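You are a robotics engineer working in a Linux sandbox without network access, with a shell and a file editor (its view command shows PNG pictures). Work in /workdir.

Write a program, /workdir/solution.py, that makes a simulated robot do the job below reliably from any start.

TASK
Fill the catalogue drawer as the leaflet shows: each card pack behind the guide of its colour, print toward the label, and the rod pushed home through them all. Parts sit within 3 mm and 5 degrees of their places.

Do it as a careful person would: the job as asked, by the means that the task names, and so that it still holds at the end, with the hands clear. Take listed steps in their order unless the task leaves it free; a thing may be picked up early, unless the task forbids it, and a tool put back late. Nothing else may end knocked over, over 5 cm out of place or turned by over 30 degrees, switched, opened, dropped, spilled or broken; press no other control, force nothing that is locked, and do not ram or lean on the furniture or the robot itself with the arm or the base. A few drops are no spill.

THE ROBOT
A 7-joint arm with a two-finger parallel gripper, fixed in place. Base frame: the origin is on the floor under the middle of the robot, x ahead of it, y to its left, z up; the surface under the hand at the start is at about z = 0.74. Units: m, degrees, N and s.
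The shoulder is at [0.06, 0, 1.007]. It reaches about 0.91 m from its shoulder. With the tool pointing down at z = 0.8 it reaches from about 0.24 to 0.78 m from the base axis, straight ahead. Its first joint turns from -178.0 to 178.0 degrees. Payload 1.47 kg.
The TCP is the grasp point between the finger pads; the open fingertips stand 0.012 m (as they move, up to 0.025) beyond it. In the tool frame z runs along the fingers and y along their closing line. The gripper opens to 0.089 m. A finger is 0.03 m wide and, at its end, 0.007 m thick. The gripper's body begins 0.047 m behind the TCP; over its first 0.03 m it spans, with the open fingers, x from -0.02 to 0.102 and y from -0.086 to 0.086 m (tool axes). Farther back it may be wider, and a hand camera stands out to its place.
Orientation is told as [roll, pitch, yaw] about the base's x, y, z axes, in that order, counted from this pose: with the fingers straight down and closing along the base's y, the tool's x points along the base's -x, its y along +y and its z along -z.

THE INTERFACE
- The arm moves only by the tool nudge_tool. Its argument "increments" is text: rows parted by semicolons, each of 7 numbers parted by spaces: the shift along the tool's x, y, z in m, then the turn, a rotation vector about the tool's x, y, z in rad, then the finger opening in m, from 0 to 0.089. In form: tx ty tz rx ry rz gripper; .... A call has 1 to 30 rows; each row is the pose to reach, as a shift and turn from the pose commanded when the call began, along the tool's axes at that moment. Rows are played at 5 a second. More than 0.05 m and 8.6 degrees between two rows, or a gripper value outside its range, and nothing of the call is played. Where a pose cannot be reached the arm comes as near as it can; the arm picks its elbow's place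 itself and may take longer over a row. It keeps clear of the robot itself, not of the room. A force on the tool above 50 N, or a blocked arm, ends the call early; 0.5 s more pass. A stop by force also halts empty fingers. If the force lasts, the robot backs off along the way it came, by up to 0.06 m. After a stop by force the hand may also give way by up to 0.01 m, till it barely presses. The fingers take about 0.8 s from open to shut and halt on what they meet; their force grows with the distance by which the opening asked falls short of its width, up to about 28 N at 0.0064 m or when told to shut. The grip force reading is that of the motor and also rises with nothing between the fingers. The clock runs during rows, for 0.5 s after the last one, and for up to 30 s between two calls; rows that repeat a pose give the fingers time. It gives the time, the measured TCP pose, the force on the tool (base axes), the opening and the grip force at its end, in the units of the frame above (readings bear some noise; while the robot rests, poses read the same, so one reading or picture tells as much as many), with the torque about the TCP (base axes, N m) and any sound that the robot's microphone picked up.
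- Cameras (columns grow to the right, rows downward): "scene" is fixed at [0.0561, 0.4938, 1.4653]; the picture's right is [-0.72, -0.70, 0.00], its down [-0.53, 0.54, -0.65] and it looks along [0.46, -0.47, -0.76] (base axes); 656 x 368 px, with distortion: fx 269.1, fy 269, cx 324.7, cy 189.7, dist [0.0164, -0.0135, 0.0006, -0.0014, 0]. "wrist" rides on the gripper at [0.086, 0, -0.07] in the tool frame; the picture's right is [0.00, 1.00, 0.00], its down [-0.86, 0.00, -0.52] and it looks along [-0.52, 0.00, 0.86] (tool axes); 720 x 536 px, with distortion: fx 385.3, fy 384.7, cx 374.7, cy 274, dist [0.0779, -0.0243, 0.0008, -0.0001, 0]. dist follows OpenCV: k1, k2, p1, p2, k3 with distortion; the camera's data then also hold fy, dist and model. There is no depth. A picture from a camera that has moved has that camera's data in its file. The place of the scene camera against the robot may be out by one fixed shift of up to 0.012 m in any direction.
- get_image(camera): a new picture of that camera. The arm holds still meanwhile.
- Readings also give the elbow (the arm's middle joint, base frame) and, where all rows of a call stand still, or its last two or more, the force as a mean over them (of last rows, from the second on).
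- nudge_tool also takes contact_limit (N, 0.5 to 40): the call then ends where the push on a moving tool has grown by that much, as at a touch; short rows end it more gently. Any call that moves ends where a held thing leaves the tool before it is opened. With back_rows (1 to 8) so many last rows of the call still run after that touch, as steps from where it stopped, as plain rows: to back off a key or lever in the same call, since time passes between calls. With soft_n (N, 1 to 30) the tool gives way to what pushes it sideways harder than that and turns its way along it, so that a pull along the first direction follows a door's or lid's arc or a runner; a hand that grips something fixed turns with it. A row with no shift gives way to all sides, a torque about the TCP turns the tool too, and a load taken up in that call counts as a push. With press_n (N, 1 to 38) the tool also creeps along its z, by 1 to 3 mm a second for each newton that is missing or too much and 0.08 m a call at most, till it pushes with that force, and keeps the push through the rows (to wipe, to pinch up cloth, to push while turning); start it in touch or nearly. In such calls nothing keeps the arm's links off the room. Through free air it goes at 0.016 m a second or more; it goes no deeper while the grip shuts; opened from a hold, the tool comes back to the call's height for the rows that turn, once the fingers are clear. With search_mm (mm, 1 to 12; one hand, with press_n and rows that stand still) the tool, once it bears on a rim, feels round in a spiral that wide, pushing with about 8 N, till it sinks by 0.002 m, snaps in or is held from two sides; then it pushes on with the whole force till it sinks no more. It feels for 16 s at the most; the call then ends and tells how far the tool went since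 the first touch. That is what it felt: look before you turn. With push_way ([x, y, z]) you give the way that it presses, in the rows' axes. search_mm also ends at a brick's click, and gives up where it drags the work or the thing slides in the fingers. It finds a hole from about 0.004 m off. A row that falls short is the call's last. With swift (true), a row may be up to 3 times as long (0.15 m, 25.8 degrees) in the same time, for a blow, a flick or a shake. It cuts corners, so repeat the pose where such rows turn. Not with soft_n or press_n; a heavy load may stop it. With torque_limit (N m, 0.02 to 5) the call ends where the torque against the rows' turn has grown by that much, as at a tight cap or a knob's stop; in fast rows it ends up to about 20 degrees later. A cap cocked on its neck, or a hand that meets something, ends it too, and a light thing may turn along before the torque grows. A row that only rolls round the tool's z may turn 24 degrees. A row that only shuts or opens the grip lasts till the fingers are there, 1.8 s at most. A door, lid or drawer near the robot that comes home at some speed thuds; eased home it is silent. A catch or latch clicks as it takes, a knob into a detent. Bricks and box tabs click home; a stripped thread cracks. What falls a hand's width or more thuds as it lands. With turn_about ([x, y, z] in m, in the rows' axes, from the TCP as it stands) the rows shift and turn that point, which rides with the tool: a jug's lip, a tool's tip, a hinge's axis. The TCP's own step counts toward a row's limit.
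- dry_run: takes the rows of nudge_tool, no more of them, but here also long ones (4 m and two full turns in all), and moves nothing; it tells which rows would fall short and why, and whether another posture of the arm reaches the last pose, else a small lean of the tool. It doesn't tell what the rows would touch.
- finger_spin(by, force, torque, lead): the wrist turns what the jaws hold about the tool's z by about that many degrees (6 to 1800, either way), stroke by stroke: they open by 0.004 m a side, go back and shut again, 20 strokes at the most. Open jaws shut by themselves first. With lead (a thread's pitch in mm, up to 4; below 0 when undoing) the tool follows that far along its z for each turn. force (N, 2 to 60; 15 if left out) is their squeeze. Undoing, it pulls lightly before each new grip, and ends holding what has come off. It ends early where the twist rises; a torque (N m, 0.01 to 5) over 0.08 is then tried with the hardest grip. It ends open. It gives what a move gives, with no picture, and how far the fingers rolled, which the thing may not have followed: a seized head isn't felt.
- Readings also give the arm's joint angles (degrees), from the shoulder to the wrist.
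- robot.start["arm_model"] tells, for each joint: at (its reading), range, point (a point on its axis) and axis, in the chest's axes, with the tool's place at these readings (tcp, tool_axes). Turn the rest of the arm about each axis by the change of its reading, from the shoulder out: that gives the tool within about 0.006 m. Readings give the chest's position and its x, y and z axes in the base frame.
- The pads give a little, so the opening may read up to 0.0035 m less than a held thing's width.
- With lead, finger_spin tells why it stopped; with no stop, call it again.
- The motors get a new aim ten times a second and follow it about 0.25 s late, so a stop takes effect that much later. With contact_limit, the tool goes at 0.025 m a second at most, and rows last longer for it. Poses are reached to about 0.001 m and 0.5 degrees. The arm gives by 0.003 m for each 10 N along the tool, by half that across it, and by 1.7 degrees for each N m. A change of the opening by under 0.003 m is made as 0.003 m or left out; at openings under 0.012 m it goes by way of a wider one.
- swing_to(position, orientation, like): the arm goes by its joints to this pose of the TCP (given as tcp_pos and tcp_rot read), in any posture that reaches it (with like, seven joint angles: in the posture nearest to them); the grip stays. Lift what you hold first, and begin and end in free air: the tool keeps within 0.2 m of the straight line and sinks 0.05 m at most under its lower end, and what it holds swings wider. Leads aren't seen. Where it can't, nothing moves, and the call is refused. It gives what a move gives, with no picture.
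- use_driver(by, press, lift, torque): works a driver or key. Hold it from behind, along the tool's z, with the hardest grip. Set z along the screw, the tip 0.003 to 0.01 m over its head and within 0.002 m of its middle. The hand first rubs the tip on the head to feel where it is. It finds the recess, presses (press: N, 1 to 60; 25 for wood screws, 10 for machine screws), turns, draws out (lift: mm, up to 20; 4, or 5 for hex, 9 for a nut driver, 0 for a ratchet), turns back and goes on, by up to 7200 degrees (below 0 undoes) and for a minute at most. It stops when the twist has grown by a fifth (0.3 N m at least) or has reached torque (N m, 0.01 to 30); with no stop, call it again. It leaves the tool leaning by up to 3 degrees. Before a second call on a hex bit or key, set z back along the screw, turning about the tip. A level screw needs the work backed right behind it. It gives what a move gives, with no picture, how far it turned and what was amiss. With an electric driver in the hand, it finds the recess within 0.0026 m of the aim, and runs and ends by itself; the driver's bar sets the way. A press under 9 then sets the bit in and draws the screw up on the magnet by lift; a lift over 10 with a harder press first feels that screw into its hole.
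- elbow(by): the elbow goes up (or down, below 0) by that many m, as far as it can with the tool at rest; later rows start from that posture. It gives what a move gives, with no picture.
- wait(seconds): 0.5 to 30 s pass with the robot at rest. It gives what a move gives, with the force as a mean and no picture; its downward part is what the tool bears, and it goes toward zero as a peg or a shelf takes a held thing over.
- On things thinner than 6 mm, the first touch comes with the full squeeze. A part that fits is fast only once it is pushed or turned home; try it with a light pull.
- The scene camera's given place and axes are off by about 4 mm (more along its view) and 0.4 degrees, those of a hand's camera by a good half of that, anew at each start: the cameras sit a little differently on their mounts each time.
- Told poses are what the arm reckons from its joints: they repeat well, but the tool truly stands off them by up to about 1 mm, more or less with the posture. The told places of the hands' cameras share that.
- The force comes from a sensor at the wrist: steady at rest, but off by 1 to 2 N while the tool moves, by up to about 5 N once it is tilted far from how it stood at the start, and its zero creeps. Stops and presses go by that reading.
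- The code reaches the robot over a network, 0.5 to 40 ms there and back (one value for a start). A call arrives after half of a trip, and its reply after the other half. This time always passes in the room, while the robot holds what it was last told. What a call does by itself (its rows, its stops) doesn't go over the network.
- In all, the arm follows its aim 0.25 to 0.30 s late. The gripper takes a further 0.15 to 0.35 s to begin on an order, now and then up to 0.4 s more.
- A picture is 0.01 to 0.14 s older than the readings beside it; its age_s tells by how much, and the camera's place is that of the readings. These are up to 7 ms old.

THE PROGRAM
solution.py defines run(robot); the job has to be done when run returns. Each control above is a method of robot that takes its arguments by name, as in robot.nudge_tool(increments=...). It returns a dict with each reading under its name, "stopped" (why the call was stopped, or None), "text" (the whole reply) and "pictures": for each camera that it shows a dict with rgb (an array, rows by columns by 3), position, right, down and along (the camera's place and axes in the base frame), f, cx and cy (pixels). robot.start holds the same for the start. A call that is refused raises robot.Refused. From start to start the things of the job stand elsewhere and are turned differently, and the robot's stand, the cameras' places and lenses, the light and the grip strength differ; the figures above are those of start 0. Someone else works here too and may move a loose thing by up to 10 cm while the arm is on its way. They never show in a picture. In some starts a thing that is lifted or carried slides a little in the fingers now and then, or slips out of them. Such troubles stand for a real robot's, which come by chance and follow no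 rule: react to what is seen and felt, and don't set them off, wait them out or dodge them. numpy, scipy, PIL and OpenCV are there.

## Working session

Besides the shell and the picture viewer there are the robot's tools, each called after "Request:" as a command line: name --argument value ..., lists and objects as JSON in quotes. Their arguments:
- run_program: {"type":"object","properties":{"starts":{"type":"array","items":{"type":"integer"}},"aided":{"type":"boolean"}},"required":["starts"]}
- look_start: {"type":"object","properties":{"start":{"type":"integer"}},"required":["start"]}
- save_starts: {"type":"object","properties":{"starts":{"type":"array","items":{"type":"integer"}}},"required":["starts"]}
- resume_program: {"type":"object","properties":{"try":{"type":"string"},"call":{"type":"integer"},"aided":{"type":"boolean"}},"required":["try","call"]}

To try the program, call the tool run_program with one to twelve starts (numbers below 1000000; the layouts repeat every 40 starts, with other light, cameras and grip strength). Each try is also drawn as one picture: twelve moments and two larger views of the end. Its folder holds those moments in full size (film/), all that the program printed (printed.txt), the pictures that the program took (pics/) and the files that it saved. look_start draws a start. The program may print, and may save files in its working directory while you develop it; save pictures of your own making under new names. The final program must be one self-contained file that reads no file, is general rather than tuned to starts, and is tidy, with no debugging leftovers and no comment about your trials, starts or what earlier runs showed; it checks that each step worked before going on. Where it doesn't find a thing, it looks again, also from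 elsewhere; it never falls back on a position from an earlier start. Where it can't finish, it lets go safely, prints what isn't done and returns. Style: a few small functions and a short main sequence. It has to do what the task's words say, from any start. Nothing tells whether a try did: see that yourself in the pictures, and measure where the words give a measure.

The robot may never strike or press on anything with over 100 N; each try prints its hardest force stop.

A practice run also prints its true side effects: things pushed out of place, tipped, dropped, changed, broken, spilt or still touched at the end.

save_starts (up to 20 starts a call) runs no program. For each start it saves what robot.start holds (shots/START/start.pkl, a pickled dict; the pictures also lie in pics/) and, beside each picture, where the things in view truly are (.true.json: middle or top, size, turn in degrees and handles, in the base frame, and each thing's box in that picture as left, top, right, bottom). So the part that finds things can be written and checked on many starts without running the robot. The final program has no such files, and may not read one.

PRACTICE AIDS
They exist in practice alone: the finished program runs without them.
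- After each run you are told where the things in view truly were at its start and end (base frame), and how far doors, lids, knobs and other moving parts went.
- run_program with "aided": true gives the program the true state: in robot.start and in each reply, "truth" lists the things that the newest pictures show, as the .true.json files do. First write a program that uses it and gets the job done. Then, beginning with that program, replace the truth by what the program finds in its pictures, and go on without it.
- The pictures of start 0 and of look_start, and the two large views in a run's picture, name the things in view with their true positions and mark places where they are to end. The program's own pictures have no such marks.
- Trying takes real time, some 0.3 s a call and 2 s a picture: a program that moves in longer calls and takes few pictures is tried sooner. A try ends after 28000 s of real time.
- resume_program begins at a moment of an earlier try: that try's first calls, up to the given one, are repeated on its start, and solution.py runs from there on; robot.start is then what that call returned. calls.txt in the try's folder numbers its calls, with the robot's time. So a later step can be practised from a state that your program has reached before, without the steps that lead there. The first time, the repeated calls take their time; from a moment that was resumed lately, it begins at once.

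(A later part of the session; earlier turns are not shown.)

```bash
cd /workdir && wc -l src/*.py && cat src/a_core.py src/b_find.py
```

```text
  276 src/a_core.py
  130 src/b_find.py
   12 src/build.py
  151 src/c_arm.py
  127 src/d_job.py
  223 src/e_parts.py
  136 src/f_rod.py
   95 src/g_room.py
   17 src/m_main.py
 1167 total
import contextlib
import itertools

import cv2
import numpy as np
from scipy import fft
from scipy.optimize import linear_sum_assignment
from scipy.spatial.transform import Rotation

# Lengths are in mm and angles in degrees. A box is (x0, x1, y0, y1, z0, z1) in its thing's frame.
TABLE = 740.0
SLOTS = -90 + 32 * np.arange(7)
DRAWER = [(-144.5, -134, -73.5, 73.5, 0, 66), (-134, 108, 67.5, 73.5, 0, 66), (-134, 108, -73.5, -67.5, 0, 66),
          (108, 126, -78, 78, 0, 94), (-134, 108, -67.5, 67.5, 0, 14),
          *((x - 1.3, x + 1.3, y - 0.15, y + 0.15, 18, 54) for x in SLOTS for y in (-63.3, 63.3))]
RIBS_AND_PULL = [(-134, 108, 63.5, 67.5, 14, 64), (-134, 108, -67.5, -63.5, 14, 64), (126, 145, -3, 3, 43, 58)]
CONTENTS = [(-134, 108, -67, 67, 14, 108)]
PACK = [(-12, 12, -62.5, 62.5, 0, 75)]
FOLLOWER = [(-7, 7, -62.5, 62.5, 0, 78)]
GUIDE = [(-1, 1, -67, 67, 0, 75)]
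PACK_STAND = [(-108, 108, -72, 72, 0, 18)]
GUIDE_STAND = [(-126, 126, -75.5, 75.5, 0, 26)]
ROD = [(-272, 0, -2.4, 2.4, -0.3, 0.3), (0, 20, -9, 9, -0.3, 0.3)]
REST = [(-228, -9, -20, 20, 0, 6), (-228, -216, -20, 20, 6, 29), (-21, -9, -20, 20, 6, 29)]
LEAFLET = [(-210, 210, 12 * i, 170, 20 * i, 20 * i + 27) for i in range(13)]

# The leaflet's order, from the back of the drawer to its label, with the place of each guide's tab.
TABS = {'white': -42, 'purple': 42, 'orange': 0, 'blue': -42, 'yellow': 42, 'green': 0, 'red': -42}
# The red, green and blue of each part, up to the light's strength and cast.
PACKS = {'white pack': (95, 94, 92), 'purple pack': (80, 71, 85), 'orange pack': (96, 80, 61),
         'blue pack': (72, 79, 89), 'yellow pack': (95, 90, 64), 'green pack': (74, 84, 71),
         'red pack': (91, 65, 60), 'follower': (66, 51, 45)}
GUIDES = {'white guide': (73, 68, 64), 'purple guide': (52, 43, 57), 'orange guide': (75, 55, 35),
          'blue guide': (39, 45, 59), 'yellow guide': (81, 72, 37), 'green guide': (39, 52, 39),
          'red guide': (64, 39, 37)}
ON_TABLE = (5, 5, 0, 0, 0, 3)
CARRY = 185
CAMERA = (86, 0, -70, -31.1, 0, 90)
CELL = 4.0
GRID = np.stack(np.meshgrid(np.arange(-300, 1140, CELL), np.arange(-960, 960, CELL)), -1)


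# ---------------------------------------------------------------- geometry

def pose(x=0.0, y=0.0, z=0.0, roll=0.0, pitch=0.0, yaw=0.0):
    matrix = np.eye(4)
    matrix[:3, :3] = Rotation.from_euler('xyz', [roll, pitch, yaw], degrees=True).as_matrix()
    matrix[:3, 3] = x, y, z
    return matrix


def inv(matrix):
    return np.linalg.inv(matrix)


def apply(matrix, points):
    return np.asarray(points, float) @ matrix[:3, :3].T + matrix[:3, 3]


def yaw_of(matrix):
    return np.degrees(np.arctan2(matrix[1, 0], matrix[0, 0]))


def wrap(angle):
    return (angle + 180) % 360 - 180


def azimuth(matrix):
    return np.degrees(np.arctan2(matrix[1, 3], matrix[0, 3]))


def angles_of(matrix):
    return Rotation.from_matrix(matrix[:3, :3]).as_euler('xyz', degrees=True)


def apart(first, second):
    return np.linalg.norm((first - second)[:3, 3])


def lattice(xs, ys, zs):
    return np.stack(np.meshgrid(xs, ys, zs, indexing='ij'), -1).astype(float)


def cloud(xs, ys, zs):
    return lattice(xs, ys, zs).reshape(-1, 3)


def inside(boxes, points, margin=0.0):
    boxes, points = np.asarray(boxes, float), points[..., None, :]
    return ((points > boxes[:, ::2] - margin) & (points < boxes[:, 1::2] + margin)).all(-1).any(-1)


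def hidden(boxes, points, eye):
    """Tells which of the points the boxes hide from the eye."""
    boxes = np.asarray(boxes, float)
    ray = (points - eye)[:, None] + 1e-9
    low, high = (boxes[:, ::2] + 0.05 - eye) / ray, (boxes[:, 1::2] - 0.05 - eye) / ray
    enter, leave = np.minimum(low, high).max(-1), np.maximum(low, high).min(-1)
    return ((enter < leave) & (enter < 1) & (leave > 0)).any(-1)


def outline(boxes, step=3.0):
    """Points along the outer edges of a body made of boxes, and the direction of the edge at each."""
    points, directions = [], []
    for box in np.reshape(boxes, (-1, 3, 2)).astype(float):
        for a, b, c in ((0, 1, 2), (1, 2, 0), (2, 0, 1)):
            count = int((box[a, 1] - box[a, 0]) / step)
            edge = np.zeros((2, 2, count, 3))
            edge[..., a] = np.linspace(*box[a], 2 * count + 1)[1::2]
            edge[..., b], edge[..., c] = box[b][:, None, None], box[c][:, None]
            edge, axes = edge.reshape(-1, 3), np.eye(3)
            filled = sum(inside(boxes, edge + 0.2 * (i * axes[b] + j * axes[c])) for i in (-1, 1) for j in (-1, 1))
            points.append(edge[filled == 1])
            directions.append(np.tile(axes[a], (len(points[-1]), 1)))
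    return np.vstack(points), np.vstack(directions)


class Thing:
    """A rigid thing: its boxes, and its pose on the table or on the thing that carries it."""

    def __init__(self, name, boxes, place, carrier=None, faint=()):
        self.name, self.boxes, self.place, self.carrier, self.faint = name, boxes, place, carrier, faint
        self.colour = None

    @property
    def solid(self):
        return [*self.boxes, *self.faint]

    @property
    def pose(self):
        return self.place if self.carrier is None else self.carrier.pose @ self.place

    def move_to(self, target):
        self.place = target if self.carrier is None else inv(self.carrier.pose) @ target

    def hand_over(self, carrier):
        where, self.carrier = self.pose, carrier
        self.move_to(where)

    def load(self, things):
        return [thing for thing in things if thing.carrier is self]

    def meets(self, points, margin):
        return inside(self.solid, apply(inv(self.pose), points), margin).any()

    def edges(self, things):
        """The outline of the thing and of what it carries."""
        pieces = [(np.eye(4), *outline(self.boxes))] + [(t.place, *outline(t.boxes)) for t in self.load(things)]
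        return (np.vstack([apply(place, points) for place, points, _ in pieces]),
                np.vstack([directions @ place[:3, :3].T for place, _, directions in pieces]))


# ---------------------------------------------------------------- vision

class View:
    """A picture of the wrist camera. The mount is the camera's error on the hand, shared by all views."""

    def __init__(self, picture, mount, opening=89.0):
        self.rgb = cv2.GaussianBlur(np.sqrt(picture['rgb'].astype(np.float32) / 255), (0, 0), 0.8)
        self.told = np.eye(4)
        self.told[:3] = np.column_stack([picture['right'], picture['down'], picture['along'],
                                         1000 * np.array(picture['position'])])
        self.lens, self.mount = picture, mount
        self.free = np.zeros(self.rgb.shape[:2], np.uint8)
        self.free[4:-4, 4:-4] = 1
        for side in (-1, 1):
            inner, outer = side * (opening / 2 - 3), side * (opening / 2 + 14)
            corners = [(x, y, z) for x in (-18, 18) for y, z in
                       ((inner, 28 - 0.0018 * opening ** 2), (outer, 28 - 0.0018 * opening ** 2),
                        (inner, -35), (outer + side * 22, -35))]
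            pixels = self.pixels(apply(inv(pose(*CAMERA)), corners))
            cv2.fillConvexPoly(self.free, cv2.convexHull(pixels.astype(np.int32)), 0)

    @property
    def pose(self):
        return self.told @ pose(*self.mount)

    def pixels(self, local):
        k1, k2, p1, p2, _ = self.lens['dist']
        x, y = (np.clip(local[..., i] / np.maximum(local[..., 2], 1), -1.5, 1.5) for i in (0, 1))
        r = x * x + y * y
        radial = 1 + k1 * r + k2 * r * r
        return np.stack([(x * radial + 2 * p1 * x * y + p2 * (r + 2 * x * x)) * self.lens['f'] + self.lens['cx'],
                         (y * radial + 2 * p2 * x * y + p1 * (r + 2 * y * y)) * self.lens['fy'] + self.lens['cy']], -1)

    def project(self, points):
        return self.pixels(apply(inv(self.pose), points))

    def sample(self, pixels, image=None):
        image = self.rgb if image is None else image
        grid = np.float32(pixels if pixels.ndim == 3 else pixels[None])
        values = cv2.remap(image, grid[..., 0], grid[..., 1], cv2.INTER_LINEAR)
        return values if pixels.ndim == 3 else values[0]

    def sees(self, points, things):
        seen = self.sample(self.project(points), self.free) > 0
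        for thing in things:
            back = inv(thing.pose)
            seen[seen] = ~hidden(thing.solid, apply(back, points[seen]), apply(back, self.pose[:3, 3]))
        return seen


def match_edges(view, points, directions, reach):
    """For points on expected edges: the pixel of the nearby edge in the picture, the normal, and its strength."""
    pixels = view.project(points)
    along = view.project(points + directions) - pixels
    along /= np.linalg.norm(along, axis=1, keepdims=True) + 1e-9
    normal = along[:, ::-1] * [1, -1]
    offsets = np.arange(-reach - 1, reach + 1.1, 0.5)
    line = pixels[:, None] + offsets[:, None] * normal[:, None]
    profile = sum(view.sample(line + shift * along[:, None]) for shift in (-2, -1, 0, 1, 2)) / 5
    slope = np.linalg.norm(profile[:, 2:] - profile[:, :-2], axis=2)
    before, middle, after = slope[:, :-2], slope[:, 1:-1], slope[:, 2:]
    peaks = np.where((middle >= before) & (middle > after), middle, 0)
    best = np.arange(len(points)), np.argmax(np.sqrt(peaks) / (1 + (offsets[2:-2] / reach) ** 2), axis=1)
    between = 0.25 * (before - after)[best] / np.minimum((before - 2 * middle + after)[best], -1e-6)
    found = pixels + (offsets[2:-2][best[1]] + np.clip(between, -0.25, 0.25))[:, None] * normal
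    return found, normal, peaks[best]


def fit(thing, views, things, freedom, reaches=(6, 4, 3, 2, 2), calibrate=False):
    """Moves a thing, with what it carries, until its edges lie on those in the views.

    freedom is how far each of its six coordinates may be off. Returns the share of edges that were found."""
    start, mount = thing.pose, views[0].mount
    points, directions = thing.edges(things)
    spread = np.r_[freedom, np.array([3, 3, 3, 0.3, 0.3, 0.3]) * calibrate]
    free, state, mount_before = np.flatnonzero(spread), np.zeros(12), mount.copy()

    def errors(values):
        frame, camera = start @ pose(*values[:6]), pose(*(mount_before + values[6:]))
        return np.concatenate([((view.pixels(apply(inv(view.told @ camera) @ frame, p)) - found) * normal).sum(1)
                               for view, p, found, normal, _ in matches])

    for reach in reaches:
        matches, lengthwise, frame = [], [], thing.pose
        for view in views:
            seen = view.sees(apply(frame, points), things)
            if seen.any():
                matches.append((view, points[seen], *match_edges(
                    view, apply(frame, points[seen]), directions[seen] @ frame[:3, :3].T, reach)))
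                lengthwise.append(np.abs(directions[seen, 0]) > 0.5)
        if sum(len(match[1]) for match in matches) < 20:
            return 0.0
        strength = np.concatenate([match[4] for match in matches])
        for _ in range(3):
            error = errors(state)
            jacobian = np.column_stack([(errors(state + 0.01 * np.eye(12)[i]) - error) / 0.01 for i in free])
            weight = 0.2 * np.minimum(strength / 0.04, 1) ** 2 / (1 + (error / (0.3 * reach)) ** 2) ** 2
            state[free] -= np.linalg.solve(jacobian.T @ (weight[:, None] * jacobian) + np.diag(spread[free] ** -2.0),
                                           jacobian.T @ (weight * error) + state[free] / spread[free] ** 2)
        thing.move_to(start @ pose(*state[:6]))
        mount[:] = mount_before + state[6:]
    good, lengthwise = (np.abs(errors(state)) < 1.2) & (strength > 0.012), np.concatenate(lengthwise)
    share = min((good[group].sum() + 10 * good.mean()) / (group.sum() + 10) for group in (lengthwise, ~lengthwise))
    return share * min(len(good) / 60, 1)


def best_fit(thing, views, things, freedom=ON_TABLE, shifts=((0,), (0, 5), (0, -5), (5,), (-5,)), **options):
    """The best of several fits, each begun with another shift, as edges that lie close together can be mixed up."""
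    start, fits = thing.place, []
    for shift in shifts:
        thing.place = start @ pose(*shift)
        fits.append((fit(thing, views, things, freedom, **options), thing.place))
        if fits[-1][0] > 0.85:
            break
    quality, thing.place = max(fits, key=lambda result: result[0] + 0.03 * (result is fits[0]))
    return quality
np.set_printoptions(precision=1, suppress=True, linewidth=200)  # dbg
LOG = []  # dbg
def log(*a): print(*a, file=open('log.txt', 'a' if LOG else 'w')); LOG.append(0)  # dbg
SNAPS = []  # dbg
def snap(tag, arm, desk):  # dbg
    import pickle  # dbg
    SNAPS.append((tag, arm.count, arm.mount.copy(), arm.pose, arm.aim, arm.width, [(t.name, t.boxes, t.pose, 'hand' if t.carrier is arm else t.carrier and desk.things.index(t.carrier), t.faint) for t in desk.things]))  # dbg
    pickle.dump(SNAPS, open('snaps.pkl', 'wb'))  # dbg
from a_core import *


def edge_field(view, pixels):
    """The strength and direction of edges, as complex numbers with twice the angle of the edge's normal."""
    image = view.sample(pixels, cv2.GaussianBlur(view.rgb, (0, 0), 1))
    slope = (cv2.Sobel(image, -1, 1, 0) + 1j * cv2.Sobel(image, -1, 0, 1)) / 8
    field = (slope ** 2).sum(-1)
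    return field / (np.abs(field) + 0.025 ** 2)


def whiteness(view, pixels):
    darkest = view.rgb.min(2)
    return np.clip(5 * (view.sample(pixels, darkest) / np.median(darkest) - 1.1), 0, 1)


def top_view(views, height, feature):
    """A feature of the pictures, laid on the level plane at a height and averaged over the views."""
    total, count = 0, 0.5
    points = np.dstack([GRID, np.full(GRID.shape[:2], TABLE + height)])
    for view in views:
        pixels = view.project(points)
        seen = cv2.erode(view.sample(pixels, view.free), np.ones((3, 3)))
        total, count = total + seen * feature(view, pixels), count + seen
    return total / count


def best_place(layers, allowed, yaws=range(0, 360, 3)):
    """The pose on the table at which the layers, each (map, points, weights, order of the angle), agree best."""
    best, place = -np.inf, None
    spectra = [fft.fft2(np.complex64(layer[0])) for layer in layers]
    for yaw in yaws:
        product = 0
        for spectrum, (_, points, weights, order) in zip(spectra, layers):
            kernel = np.zeros(allowed.shape, np.complex64)
            columns, rows = np.rint(apply(pose(yaw=yaw), points)[:, :2] / CELL).astype(int).T
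            np.add.at(kernel, (rows, columns), weights * np.exp(1j * order * np.radians(yaw)))
            product = product + spectrum * fft.fft2(kernel).conj()
        score = np.where(allowed, fft.ifft2(product).real, -np.inf)
        peak = np.unravel_index(np.argmax(score), score.shape)
        if score[peak] > best:
            best, place = score[peak], pose(*GRID[peak], TABLE, yaw=yaw)
    return place


def search(thing, views, things, *where):
    """Finds a thing, with what it carries, by its level edges."""
    points, directions = thing.edges(things)
    heights = np.where(np.abs(directions[:, 2]) < 0.5, 4 * np.round(points[:, 2] / 4), 0)
    levels = [heights == h for h in np.unique(heights) if h > 7 and np.sum(heights == h) > 40]
    weights = -(directions[:, 0] + 1j * directions[:, 1]) ** 2 / np.sum(levels)
    layers = [(top_view(views, points[on, 2].mean(), edge_field), points[on], weights[on], 2) for on in levels]
    thing.move_to(best_place(layers, *where))
    fit(thing, views, things, ON_TABLE, reaches=(8, 6, 4))
    return best_fit(thing, views, things)


def near(place, radius):
    return np.linalg.norm(GRID - place[:2, 3], axis=2) < radius


def find_leaflet(views, allowed):
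    points = cloud(range(-228, 229, 4), range(-16, 32, 4), 0)
    paper = (np.abs(points[:, 0]) < 210) & (points[:, 1] >= 0)
    weights = np.where(paper, 1 / paper.sum(), -1 / (~paper).sum())
    return best_place([(top_view(views, 10, whiteness), points, weights, 0)], allowed)


def colour_of(part, views, things):
    box = part.boxes[0]
    across, heights = ((-1.2, 1.2), (64, 68, 72)) if box[1] < 2 else ((-3, 0, 3), box[5] + 0.1)
    points = apply(part.pose, cloud(across, range(-56, 57, 8), heights))
    samples = [view.sample(view.project(points))[view.sees(points, things)] for view in views]
    return np.median(np.vstack([np.ones(3), *samples]), axis=0)


def print_contrast(pack, side, views, things):
    """How strongly a title stands out on one face of a pack, in each view that shows the face well."""
    patch = lattice(12.2 * side, side * np.arange(-54, -10), np.arange(53, 74))[0]
    points, contrasts = apply(pack.pose, patch), []
    for view in views:
        eye = apply(inv(pack.pose), view.pose[:3, 3]) - (0, 0, 60)
        if side * eye[0] > 0.3 * np.linalg.norm(eye) and view.sees(points.reshape(-1, 3), things).all():
            face = view.sample(view.project(points)).mean(2)
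            ink = (face[:, :4].max(1) + face[:, -4:].max(1)) / 2 - face[:, 6:-6].mean(1)
            contrasts.append(ink.mean() / face.mean())
    return contrasts


def name_parts(parts, views, things, palette):
    """Gives each part the name and shape that go with its colour. Returns the worst colour error."""
    colours = [colour_of(part, views, things) for part in parts]
    ratios = np.log(colours)[:, None] - np.log(list(palette.values()))
    ratios -= ratios.mean((0, 1))
    errors = np.linalg.norm(ratios - 0.7 * ratios.mean(2, keepdims=True), axis=2)
    rows, columns = linear_sum_assignment(errors)
    for part, colour, column in zip(parts, colours, columns):
        part.name, part.colour = list(palette)[column], colour
        if part.name == 'follower':
            part.boxes = FOLLOWER
    return errors[rows, columns].max()


def turn_round(parts):
    for part in parts:
        part.place = part.place @ pose(yaw=180)


def face_packs(stand, views, things):
    """Turns the parts of a pack stand so that their x axes point out of the printed faces."""
    packs = [part for part in stand.load(things) if part.name != 'follower']
    front, back = (np.median([c for pack in packs for c in print_contrast(pack, side, views, things)] or [0.02])
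                   for side in (1, -1))
    log('print', round(front, 3), round(back, 3))  # dbg
    if back > front:
        turn_round(stand.load(things))


def face_guides(stand, views, things):
    """Adds the tabs, and turns the guides so that their tabs are on the sides that the leaflet shows."""
    scores = []
    for guide in stand.load(things):
        middle = TABS[guide.name.split()[0]]
        rim = [(-1, 1, middle - 22.5, middle + 22.5, 93.5, 94)]
        scores.append([fit(Thing('tab', rim, guide.pose @ pose(yaw=turn)), views, [], (1, 0, 0, 0, 0, 0), (3, 2))
                       for turn in (0, 180)])
        guide.boxes = GUIDE + [(*rim[0][:4], 75, 94)]
    log('tabs', np.round(np.diff(scores)[:, 0], 2).tolist())  # dbg
    if np.diff(scores).sum() > 0:
        turn_round(stand.load(things))
```

```bash
cd /workdir && cat src/c_arm.py src/d_job.py src/e_parts.py
```

```text
from b_find import *


# ---------------------------------------------------------------- the arm

class Failed(Exception):
    """A step that didn't work."""


class Dropped(Failed):
    """What the fingers held has left them."""


def fingertips(x, y, z, heading, lean):
    """The tool's pose with the fingertips at a point, the camera toward the heading, and the fingers leaning that way."""
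    return pose(x, y, z, 0, 180 + lean, 180 + heading) @ pose(z=-25)


def heading_of(tool):
    """The tool's heading, counted so that the last joint stays within its range."""
    return azimuth(tool) + wrap(np.degrees(np.arctan2(tool[0, 1], -tool[1, 1])) - azimuth(tool))


def between(start, end, step):
    """Poses along the straight way from one pose of the tool to another."""
    first, last = heading_of(start), heading_of(end)
    rest = [Rotation.from_matrix((pose(yaw=-h) @ p)[:3, :3]) for h, p in ((first, start), (last, end))]
    turn, shift = (rest[1] * rest[0].inv()).as_rotvec(), (end - start)[:3, 3]
    count = int(max(np.linalg.norm(shift) / step, (abs(last - first) + np.degrees(np.linalg.norm(turn))) / 8)) + 1
    path = []
    for share in np.arange(1, count + 1) / count:
        path.append(pose(*start[:3, 3] + share * shift, yaw=first + share * (last - first)))
        path[-1][:3, :3] = path[-1][:3, :3] @ (Rotation.from_rotvec(share * turn) * rest[0]).as_matrix()
    return path


def raised(tool, height):
    """The same pose, lifted until the fingertips are at least that high over the table."""
    return pose(z=max(TABLE + height - apply(tool, (0, 0, 25))[2], 0)) @ tool


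class Arm:
    def __init__(self, robot):
        self.robot, self.state, self.mount = robot, robot.start, np.zeros(6)
        self.aim, self.opening, self.held = self.pose, 89.0, 0.0
        self.model = {key: np.array(value, float) for key, value in robot.start['arm_model'].items()}

    @property
    def pose(self):
        return pose(*1000 * np.array(self.state['tcp_pos']), *self.state['tcp_rot']) @ pose(pitch=180)

    @property
    def width(self):
        return 1000 * self.state['width']

    def forward(self, angles):
        """The tool's place and axes at these joint angles, and a point and the axis of each joint."""
        turns = Rotation.from_rotvec(self.model['axis'] * (angles - self.model['at'])[:, None], degrees=True)
        turn, shift, points, axes = np.eye(3), np.array(self.state['chest position']), [], []
        for joint, point, axis in zip(turns.as_matrix(), self.model['point'], self.model['axis']):
            points.append(turn @ point + shift)
            axes.append(turn @ axis)
            turn, shift = turn @ joint, shift + turn @ (point - joint @ point)
        return turn @ self.model['tcp'] + shift, turn @ self.model['tool_axes'].T, np.array(points), np.array(axes)

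    def posture(self, tool):
        """Joint angles for a pose of the tool, with the elbow up and a little reach to spare; None if there are none."""
        goal = apply(pose(yaw=azimuth(tool)), (8, 0, 0)) + tool[:3, 3]
        angles = np.array([azimuth(tool), 10, 0, 110, 0, 70, azimuth(tool) - heading_of(tool)])
        for _ in range(30):
            place, turn, points, axes = self.forward(angles)
            error = np.r_[goal / 1000 - place, 0.3 * Rotation.from_matrix(tool[:3, :3] @ turn.T).as_rotvec()]
            if np.linalg.norm(error) < 0.001:
                return angles
            jacobian = np.vstack([np.cross(axes, place - points).T, 0.3 * axes.T]) * (1, 1, 0, 1, 1, 1, 1)
            change = np.degrees(jacobian.T @ np.linalg.solve(jacobian @ jacobian.T + 1e-4 * np.eye(6), error))
            angles = np.clip(angles + change * min(1, 25 / np.abs(change).max()), *(self.model['range'] + (7, -7)).T)
        return None

    def reaches(self, *tools):
        return all(self.posture(tool) is not None for tool in tools)

    def play(self, path, **options):
        """Follows a list of poses. Returns False if the arm was stopped or fell short."""
        for first in range(0, len(path), 30):
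            steps = [inv(self.aim) @ tool for tool in path[first:first + 30]]
            rows = [(*step[:3, 3] / 1000, *Rotation.from_matrix(step[:3, :3]).as_rotvec(), self.opening / 1000)
                    for step in steps]
            self.state = self.robot.nudge_tool(
                increments=';'.join(' '.join(f'{value:.6f}' for value in row) for row in rows), **options)
            self.aim = self.aim @ steps[-1]
            if self.opening == 0 and self.width < self.held / 2:
                log('DROPPED', str(self.state['stopped'])[:18], self.pose[:3, 3], self.state['time_s'], self.state['text'].splitlines()[-2][:14])  # dbg
                self.aim, self.held = self.pose, 0.0
                raise Dropped('a part slipped out of the fingers')
            if self.state['stopped'] or apart(self.aim, self.pose) > 8:
                log('  stop', str(self.state['stopped'])[11:34], (self.aim - self.pose)[:3, 3], self.state['force'])  # dbg
                self.aim = self.pose
                return False
        return True

    def move(self, *goals, step=40, **options):
        legs = zip((self.aim,) + goals, goals)
        return self.play([tool for start, end in legs for tool in between(start, end, step)], **options)

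    def travel(self, goal, height=CARRY):
        """Goes to a pose in free air by way of a safe height, and brings the elbow up again if it has strayed."""
        above = raised(goal, height)
        arrived = self.move(raised(self.aim, height), above)
        like = self.posture(above)
        if like is not None and (not arrived or abs(self.state['joint angles'][2]) > 20):
            log('  swing', arrived, self.state['joint angles'], like)  # dbg
            with contextlib.suppress(self.robot.Refused):
                self.state = self.robot.swing_to(position=(above[:3, 3] / 1000).tolist(), like=like.tolist(),
                                                 orientation=angles_of(above @ pose(pitch=180)).tolist())
                self.aim = above
        if not self.move(goal):
            raise Failed('the arm could not get there')
        drift = (self.pose - self.aim)[:3, 3]
        if np.linalg.norm(drift) > 1.2:
            self.aim = pose(*0.7 * drift) @ self.aim

    def grip(self, opening):
        self.opening, self.held = opening, 0.0
        self.play([self.aim] * 3)
        self.held = self.width if opening == 0 and self.width > 1 else 0.0

    def take(self, thing, grip, width):
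        """Shuts the fingers at a grip on a thing, which they centre. Tells whether they hold something of its width."""
        self.grip(0)
        log('   gripped', round(self.width, 1), self.state['gripper_force'], self.state['force'])  # dbg
        if abs(self.width - width) > 1.5 + width / 30:
            return False
        error = inv(self.pose) @ thing.pose @ grip
        thing.carrier, thing.place = self, pose(error[0, 3], 0, error[2, 3], pitch=angles_of(error)[1]) @ inv(grip)
        return True

    def picture(self):
        self.count = getattr(self, 'count', 0) + 1  # dbg
        return View(self.robot.get_image(camera='wrist')['pictures']['wrist'], self.mount, self.width)

    def look(self, point, heading=None, distance=330, slant=0):
        """Takes a picture of a point from above, or at a slant from the side of the heading."""
        heading = azimuth(pose(*point)) if heading is None else heading
        for lean in sorted((28, 20, 10, 0, 40, 50), key=lambda lean: abs(24 - slant - lean)):
            camera = pose(*point, 0, 180 + lean, 180 + heading) @ pose(0, 0, 0, *CAMERA[3:]) @ pose(z=-distance)
            if self.reaches(camera @ inv(pose(*CAMERA))):
                self.opening = 0 if self.held else 89.0
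                self.travel(camera @ inv(pose(*CAMERA)))
                return [self.picture()]
        return []
from c_arm import *

# Points on the hand, without the fingers, in the tool's frame.
HAND = np.vstack([cloud((-20, -7, 7, 20), np.linspace(-70, 70, 15), (-47, -77)),
                  cloud(np.linspace(20, 104, 7), np.linspace(-45, 45, 10), (-47, -90)),
                  cloud((-48, 48), (-48, 0, 48), (-110, -150, -200))])
# Places along a finger, with its thickness there.
FINGER = {25: 7, 16: 7, 7: 14, -5: 14, -18: 14, -28: 17.5, -37: 24.5}


def clear(tool, opening, things, but=None):
    """Tells whether the hand is clear of the things at this pose."""
    fingers = [cloud((-15, 0, 15), side * (opening / 2 + np.arange(0, thickness + 1, 3.5)), z)
               for side in (-1, 1) for z, thickness in FINGER.items()]
    body, fingers = apply(tool, HAND), apply(tool, np.vstack(fingers))
    return body[:, 2].min() > TABLE + 10 and \
        not any(thing.meets(body, 5) or thing is not but and thing.meets(fingers, 1.5) for thing in things)


# ---------------------------------------------------------------- finding things

class Desk:
    """What is known about the things on the table."""

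    def __init__(self):
        self.drawer = Thing('drawer', DRAWER, pose(), faint=RIBS_AND_PULL)
        self.rest = Thing('rod rest', REST, pose())
        self.rod = Thing('rod', ROD, pose(z=32), self.rest)
        self.leaflet = Thing('leaflet', LEAFLET, pose())
        self.stands, self.things = [], [self.drawer, self.rest, self.rod]
        for name, base, part, count, pitch in [('guide stand', GUIDE_STAND, GUIDE, 7, 36)] + \
                2 * [('pack stand', PACK_STAND, PACK, 4, 56)]:
            stand = Thing(name, base, pose())
            self.stands.append(stand)
            self.things += [stand] + [Thing('part', part, pose(pitch * (slot - (count - 1) / 2), 0, 6), stand)
                                      for slot in range(count)]

    def part(self, name):
        return next(thing for thing in self.things if thing.name == name)


def sweep(arm, azimuths, radius):
    if azimuth(arm.pose) > np.mean(azimuths):
        azimuths = azimuths[::-1]
    return [view for angle in azimuths
            for view in arm.look(apply(pose(yaw=angle), (radius, 0, TABLE)), distance=520)]


def close_views(arm, thing):
    """Pictures of a thing from both its ends, and for the drawer with the hand turned both ways."""
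    if thing.name == 'rod rest':
        return arm.look(apply(thing.pose, (-120, 0, 30)))
    views = []
    for side in (-1, 1):
        point = apply(thing.pose, (side * {'pack stand': 110, 'guide stand': 70}.get(thing.name, 0), 0, 60))
        views += arm.look(point, azimuth(thing.pose) + side * 65 * (thing.name == 'drawer'), distance=300)
    return views


def survey(arm, views):
    """Finds everything in the views and in closer ones. Returns None if something isn't found."""
    desk, free = Desk(), np.ones(GRID.shape[:2], bool)
    for thing in [desk.drawer, *desk.stands, desk.rest]:
        family = [thing] + thing.load(desk.things)
        search(thing, views, family, free & near(desk.drawer.pose, 450) if thing is desk.rest else free)
        close = close_views(arm, thing)
        views += close
        search(thing, views, family, free & near(thing.pose, 150 if thing is not desk.rest else 300))
        fit(thing, views, family, ON_TABLE, reaches=(8, 6, 4, 3, 2, 2), calibrate=thing is desk.drawer)
        quality = best_fit(thing, close, family) if close else 0
        log(thing.name, round(quality, 2), thing.pose[:2, 3], round(yaw_of(thing.pose), 1), arm.mount)  # dbg
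        if quality < 0.4:
            return None
        free &= ~near(thing.pose, 100)
    guide_stand, *pack_stands = desk.stands
    worst = max(name_parts(guide_stand.load(desk.things), views, desk.things, GUIDES),
                name_parts([p for stand in pack_stands for p in stand.load(desk.things)], views, desk.things, PACKS))
    log('colours', worst, [t.name for t in desk.things if t.carrier])  # dbg
    if worst > 0.25:
        return None
    face_guides(guide_stand, views, desk.things)
    for stand in pack_stands:
        face_packs(stand, views, desk.things)
    desk.leaflet.move_to(find_leaflet(views, near(desk.drawer.pose, 380)))
    log('leaflet', desk.leaflet.pose[:2, 3], yaw_of(desk.leaflet.pose))  # dbg
    desk.things.append(desk.leaflet)
    return desk


def find_everything(arm):
    views = [arm.picture()]
    arm.travel(fingertips(*arm.pose[:2, 3], TABLE + 330, azimuth(arm.pose), 0), height=330)
    arm.robot.elbow(by=0.2)
    for azimuths, radius in (((-50, -25, 0, 25, 50), 600), ((-85, -62, -37, -12, 12, 37, 62, 85), 680),
                             ((-75, -50, -25, 0, 25, 50, 75), 520)):
        views += sweep(arm, azimuths, radius)
        desk = survey(arm, views)
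        if desk:
            return desk
        views = []
    raise Failed('the things of the job were not found')


def stands_still(arm, desk, thing, view):
    """Fits a thing on the table to a new picture. If it has been moved, finds it anew and returns False."""
    before = thing.pose
    quality = best_fit(thing, [view], desk.things)
    log('  ', thing.name, round(quality, 2), (inv(before) @ thing.pose)[:2, 3], round(yaw_of(inv(before) @ thing.pose), 1))  # dbg
    if quality > 0.48 and apart(before, thing.pose) < 4:
        return True
    thing.move_to(before)
    find_again(arm, desk, thing)
    return apart(before, thing.pose) < 2 and abs(yaw_of(inv(before) @ thing.pose)) < 1


def find_again(arm, desk, thing):
    """Looks for a thing round the place where it stood, if need be from several sides."""
    before, views = thing.pose, []
    for x, y in ((0, 0), (-90, -60), (90, -60), (0, 90)):
        views += arm.look(apply(before, (x, y, 60)), distance=360)
        quality = search(thing, views, desk.things, near(before, 150), yaw_of(before) + np.arange(-60, 61, 3)) \
            if views else 0
        log('AGAIN', thing.name, round(quality, 2), (inv(before) @ thing.pose)[:2, 3], round(yaw_of(inv(before) @ thing.pose), 1))  # dbg
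        snap('again', arm, desk)  # dbg
        if quality > 0.6 - 0.05 * len(views):
            return
    raise Failed(f'the {thing.name} was not found again')
from d_job import *


# ---------------------------------------------------------------- guides and packs

def place_of(name):
    """Where a part belongs, in the drawer's frame."""
    if name == 'follower':
        return pose(-126.5, 0, 14)
    colour, kind = name.split()
    return pose(SLOTS[list(TABS).index(colour)] - (15.2 if colour == 'white' else 16) * (kind == 'pack'), 0, 14)


def thickness_of(part):
    return 2 * part.boxes[0][1]


def plan_grip(arm, desk, part):
    """The best pose of the tool on a part, and how far above its place the part has to be let go; or None."""
    thickness, top = thickness_of(part), part.boxes[0][5]
    places = part.pose, desk.drawer.pose @ place_of(part.name)
    turns = {side: max(abs(heading_of(place @ fingertips(0, 0, 0, 90 * side, 0)) - azimuth(place)) for place in places)
             for side in (1, -1)}
    options = itertools.product((1, -1), (-40, -30, -20, -15, -10, 0, 10, 15, 20, 30, 40),
                                (0, -3, 3, -20, 20, -38, 38, -44, 44, -50, 50))
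    depth = 11 if 'pack' in part.name else 28

    def effort(option):
        side, lean, y = option
        return abs(lean - 4) + abs(y) / 2 + max(turns[side] - 90, 0) / 2

    for most, (side, lean, y) in itertools.product((23, 40), sorted(options, key=effort)):
        grip = fingertips(0, y, top - depth, 90 * side, lean)
        lifts = (z for z in range(most + 1) if clear(pose(z=z) @ places[1] @ grip, thickness + 6, desk.things, part))
        if (part.pose @ grip)[2, 2] < -0.6 and \
                arm.reaches(*(raised(place @ grip, z) for z in (CARRY, 0) for place in places)) and \
                clear(pose(z=most) @ places[1] @ grip, thickness + 6, desk.things, part) and \
                clear(part.pose @ grip, thickness + 14, desk.things, part):
            return grip, next(lifts)
    return None


def pick(arm, desk, part):
    """Takes a part from its stand. Returns how far above its place it has to be let go."""
    for _ in range(4):
        plan = plan_grip(arm, desk, part)
        if plan is None:
            raise Failed(f'the {part.name} is out of reach')
        grip, lift = plan
        log(part.name, 'grip', apply(grip, (0, 0, 25)), angles_of(grip), 'lift', lift, 't', arm.state['time_s'])  # dbg
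        arm.opening = 89.0
        arm.travel(raised(part.pose @ grip, CARRY))
        view = arm.picture()
        if not stands_still(arm, desk, part.carrier, view):
            continue
        quality = fit(part, [view], desk.things, (1.5, 1 * ('guide' not in part.name), 0, 0, 1, 1), reaches=(4, 3, 2))
        snap(part.name, arm, desk)  # dbg
        log('   part', round(quality, 2))  # dbg
        if quality < 0.4:
            raise Failed(f'the {part.name} is not in its stand')
        part.move_to(pose(*apply(part.pose, (0, 0, 60))[:2], TABLE + 6, yaw=yaw_of(part.pose)))
        arm.opening = thickness_of(part) + 14
        arm.move(raised(part.pose @ grip, 110), step=8)
        if arm.move(part.pose @ grip, step=5, contact_limit=5):
            if arm.take(part, grip, thickness_of(part)):
                arm.move(pose(z=30) @ arm.aim, step=8)
                return lift
            arm.grip(thickness_of(part) + 14)
    raise Failed(f'the {part.name} could not be taken')


def hold_at(desk, part, x=0.0, y=0.0, z=0.0, tilt=0.0):
    """The tool's pose with the held part off its place, its foot at height z and tilted about its leading corner."""
    half, x = part.boxes[0][3], place_of(part.name)[0, 3] + x
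    return desk.drawer.pose @ pose(x, y + half, z, -tilt) @ pose(y=-half) @ inv(part.place)


def offset(desk, part):
    """Where a part is, from its place."""
    return inv(desk.drawer.pose @ place_of(part.name)) @ part.pose


def see_hold(desk, part, view):
    """Fits the held part to a picture. A pack's top shows how it has slid in the fingers; a thin part's doesn't."""
    held = part.place
    if 'pack' in part.name:
        shifts = [(0, y + 1.2 * roll, 0, roll) for roll in (0, -5, 5, -10, 10) for y in (0, -6, 6)]
        quality = best_fit(part, [view], desk.things, (1, 4, 3, 3, 0, 0.5), shifts, reaches=(12, 8, 4, 3))
    else:
        quality = fit(part, [view], desk.things, (1.5, 0, 0, 0, 0, 0.4), reaches=(8, 5, 3, 2))
    log('   hand', round(quality, 2), (inv(held) @ part.place)[:3, 3], angles_of(inv(held) @ part.place))  # dbg
    if quality < (0.7 if 'pack' in part.name else 0.45):
        part.place = held


def square_up(arm, desk, part):
    """Presses the foot of the held part on the drawer's front, so that it is level and its height is known."""
    x = 117 - place_of(part.name)[0, 3]
    arm.travel(hold_at(desk, part, x, z=115))
    if not arm.move(hold_at(desk, part, x, z=80), step=1.5, contact_limit=12):
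        log('   squared', offset(desk, part)[:3, 3] - (x, 0, 80), arm.state['force'])  # dbg
        part.place = part.place @ pose(z=80 - offset(desk, part)[2, 3])
    arm.move(hold_at(desk, part, x, z=120), step=10)


def feel_hold(arm, desk, part):
    """Finds how far the held part has slid along its length, by touching the drawer's side with its corner."""
    x = -12 if 'guide' in part.name else 8
    arm.move(hold_at(desk, part, x, -18, 80, 8), step=12)
    if arm.move(hold_at(desk, part, x, -18, 55, 8), step=3, contact_limit=3) and \
            not arm.move(hold_at(desk, part, x, 12, 55, 8), step=0.8, contact_limit=1.5):
        corner = apply(offset(desk, part), (0, part.boxes[0][3], 0))[1]
        log('   felt', round(63.5 - corner, 1), arm.state['force'])  # dbg
        part.place = part.place @ pose(y=63.3 - corner)
    arm.move(hold_at(desk, part, x, -10, 80, 8), step=8)


def lower(arm, desk, part, lift, aside):
    """Lowers the held part into its place, a guide with one corner first. Returns False if it catches."""
    def at(*where):
        return hold_at(desk, part, *where)

    def where():  # dbg
        return offset(desk, part)[:3, 3], angles_of(offset(desk, part)), arm.state['force']  # dbg

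    bottom = 14.5 + lift
    if 'guide' in part.name:
        arm.move(at(aside, -1.8, 73, 5), step=10)
        touched = arm.move(at(aside, -1.8, 63, 5), at(0, -1.8, 58, 5), step=2, contact_limit=5) and \
            not arm.move(at(0, 4, 58, 5), step=0.8, contact_limit=1.5)
        y = apply(offset(desk, part), (0, 67, 0))[1] - 67
        log('   corner', touched, *where())  # dbg
        if touched and y > -2.5 and arm.move(at(0, y + 1, 55, 4), at(0, y + 0.6, 49), step=2, contact_limit=8):
            arm.move(at(0, y + 0.3, bottom), step=5, contact_limit=8)
    elif 'pack' in part.name:
        arm.move(at(aside, 0, 112), step=10)
        arm.move(at(aside, 0, 60), at(0, 0, bottom), step=4, contact_limit=5)
    else:
        arm.move(at(2, 0, 74), step=10)
        arm.move(at(2, 0, 45), at(0, 0, bottom), step=4, contact_limit=6)
    log('   down', *where())  # dbg
    return offset(desk, part)[2, 3] < max(lift + 3, 25)


def put(arm, desk, part, lift):
    misses = 0
    for _ in range(7):
        arm.travel(raised(hold_at(desk, part), CARRY))
        view = arm.picture()
        snap(part.name, arm, desk)  # dbg
        if not stands_still(arm, desk, desk.drawer, view):
            continue
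        see_hold(desk, part, view)
        if misses and 'pack' not in part.name:
            feel_hold(arm, desk, part)
        if lower(arm, desk, part, lift, (0, 0, 0.8, -0.8)[misses % 4]):
            arm.grip(thickness_of(part) + 6)
            part.carrier, part.place = desk.drawer, place_of(part.name)
            arm.move(raised(arm.aim, 125), step=15)
            return
        misses += 1
        log('CAUGHT', part.name)  # dbg
        arm.picture()  # dbg
        snap('caught', arm, desk)  # dbg
        arm.move(pose(z=35) @ arm.aim, step=8)
        if 'pack' not in part.name:
            square_up(arm, desk, part)
    raise Failed(f'the {part.name} does not go in')


def is_seated(arm, desk, part):
    """Looks at a part from the front, where its height shows."""
    place = place_of(part.name)
    arm.opening = 89.0
    arm.travel(pose(*45 * desk.drawer.pose[:3, 0]) @ raised(arm.aim, CARRY))
    view = arm.picture()
    stands_still(arm, desk, desk.drawer, view)
    quality = fit(part, [view], desk.things, (3, 2, 3, 1, 1, 1))
    snap(part.name, arm, desk)  # dbg
    shift = offset(desk, part)
    log('   placed', round(quality, 2), shift[:3, 3], angles_of(shift))  # dbg
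    seated = quality > 0.5 and apart(place, part.place) < 2.8
    part.place = place @ pose(*shift[:2, 3] * seated * ('guide' not in part.name))
    return seated


def press_down(arm, desk, part):
    """Presses on a part near both its ends with the shut fingers. Tells whether it is at its full depth then."""
    gaps = []
    for y in (-45, 45, -45):
        top = max(box[5] for box in part.boxes if box[2] < y < box[3])
        tools = [part.pose @ fingertips(0, y, top + 15 * np.sin(np.radians(lean)), heading, lean)
                 for lean in (0, 15, 30) for heading in (90, -90)]
        tool = next((tool for tool in tools if arm.reaches(tool, raised(tool, 150))), None)
        if tool is None:
            return False
        arm.opening = 0
        arm.travel(raised(tool, 150), 150)
        arm.move(pose(z=-3) @ tool, step=3, contact_limit=6)
        gaps.append((arm.pose - tool)[2, 3])
    log('PRESSED', part.name, np.round(gaps, 1))  # dbg
    arm.move(raised(arm.aim, 150), step=15)
    return np.abs(gaps[1:]).max() < 2.5


def fill_in(arm, desk, part):
    """Takes a part from its stand and puts it into the drawer."""
    stand, slot = part.carrier, part.place
    for _ in range(4):
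        try:
            put(arm, desk, part, pick(arm, desk, part))
        except Dropped:
            snap('dropped', arm, desk)  # dbg
            arm.grip(thickness_of(part) + 14)
            point = (*part.pose[:2, 3], TABLE + 40)  # dbg
            for turn in (-120, 0, 120): arm.look(point, azimuth(pose(*point)) + turn, slant=30)  # dbg
            snap('looked', arm, desk)  # dbg
            part.carrier, part.place = stand, slot
            continue
        if is_seated(arm, desk, part) or press_down(arm, desk, part):
            return
        break
    raise Failed(f'the {part.name} is not in its place')
```

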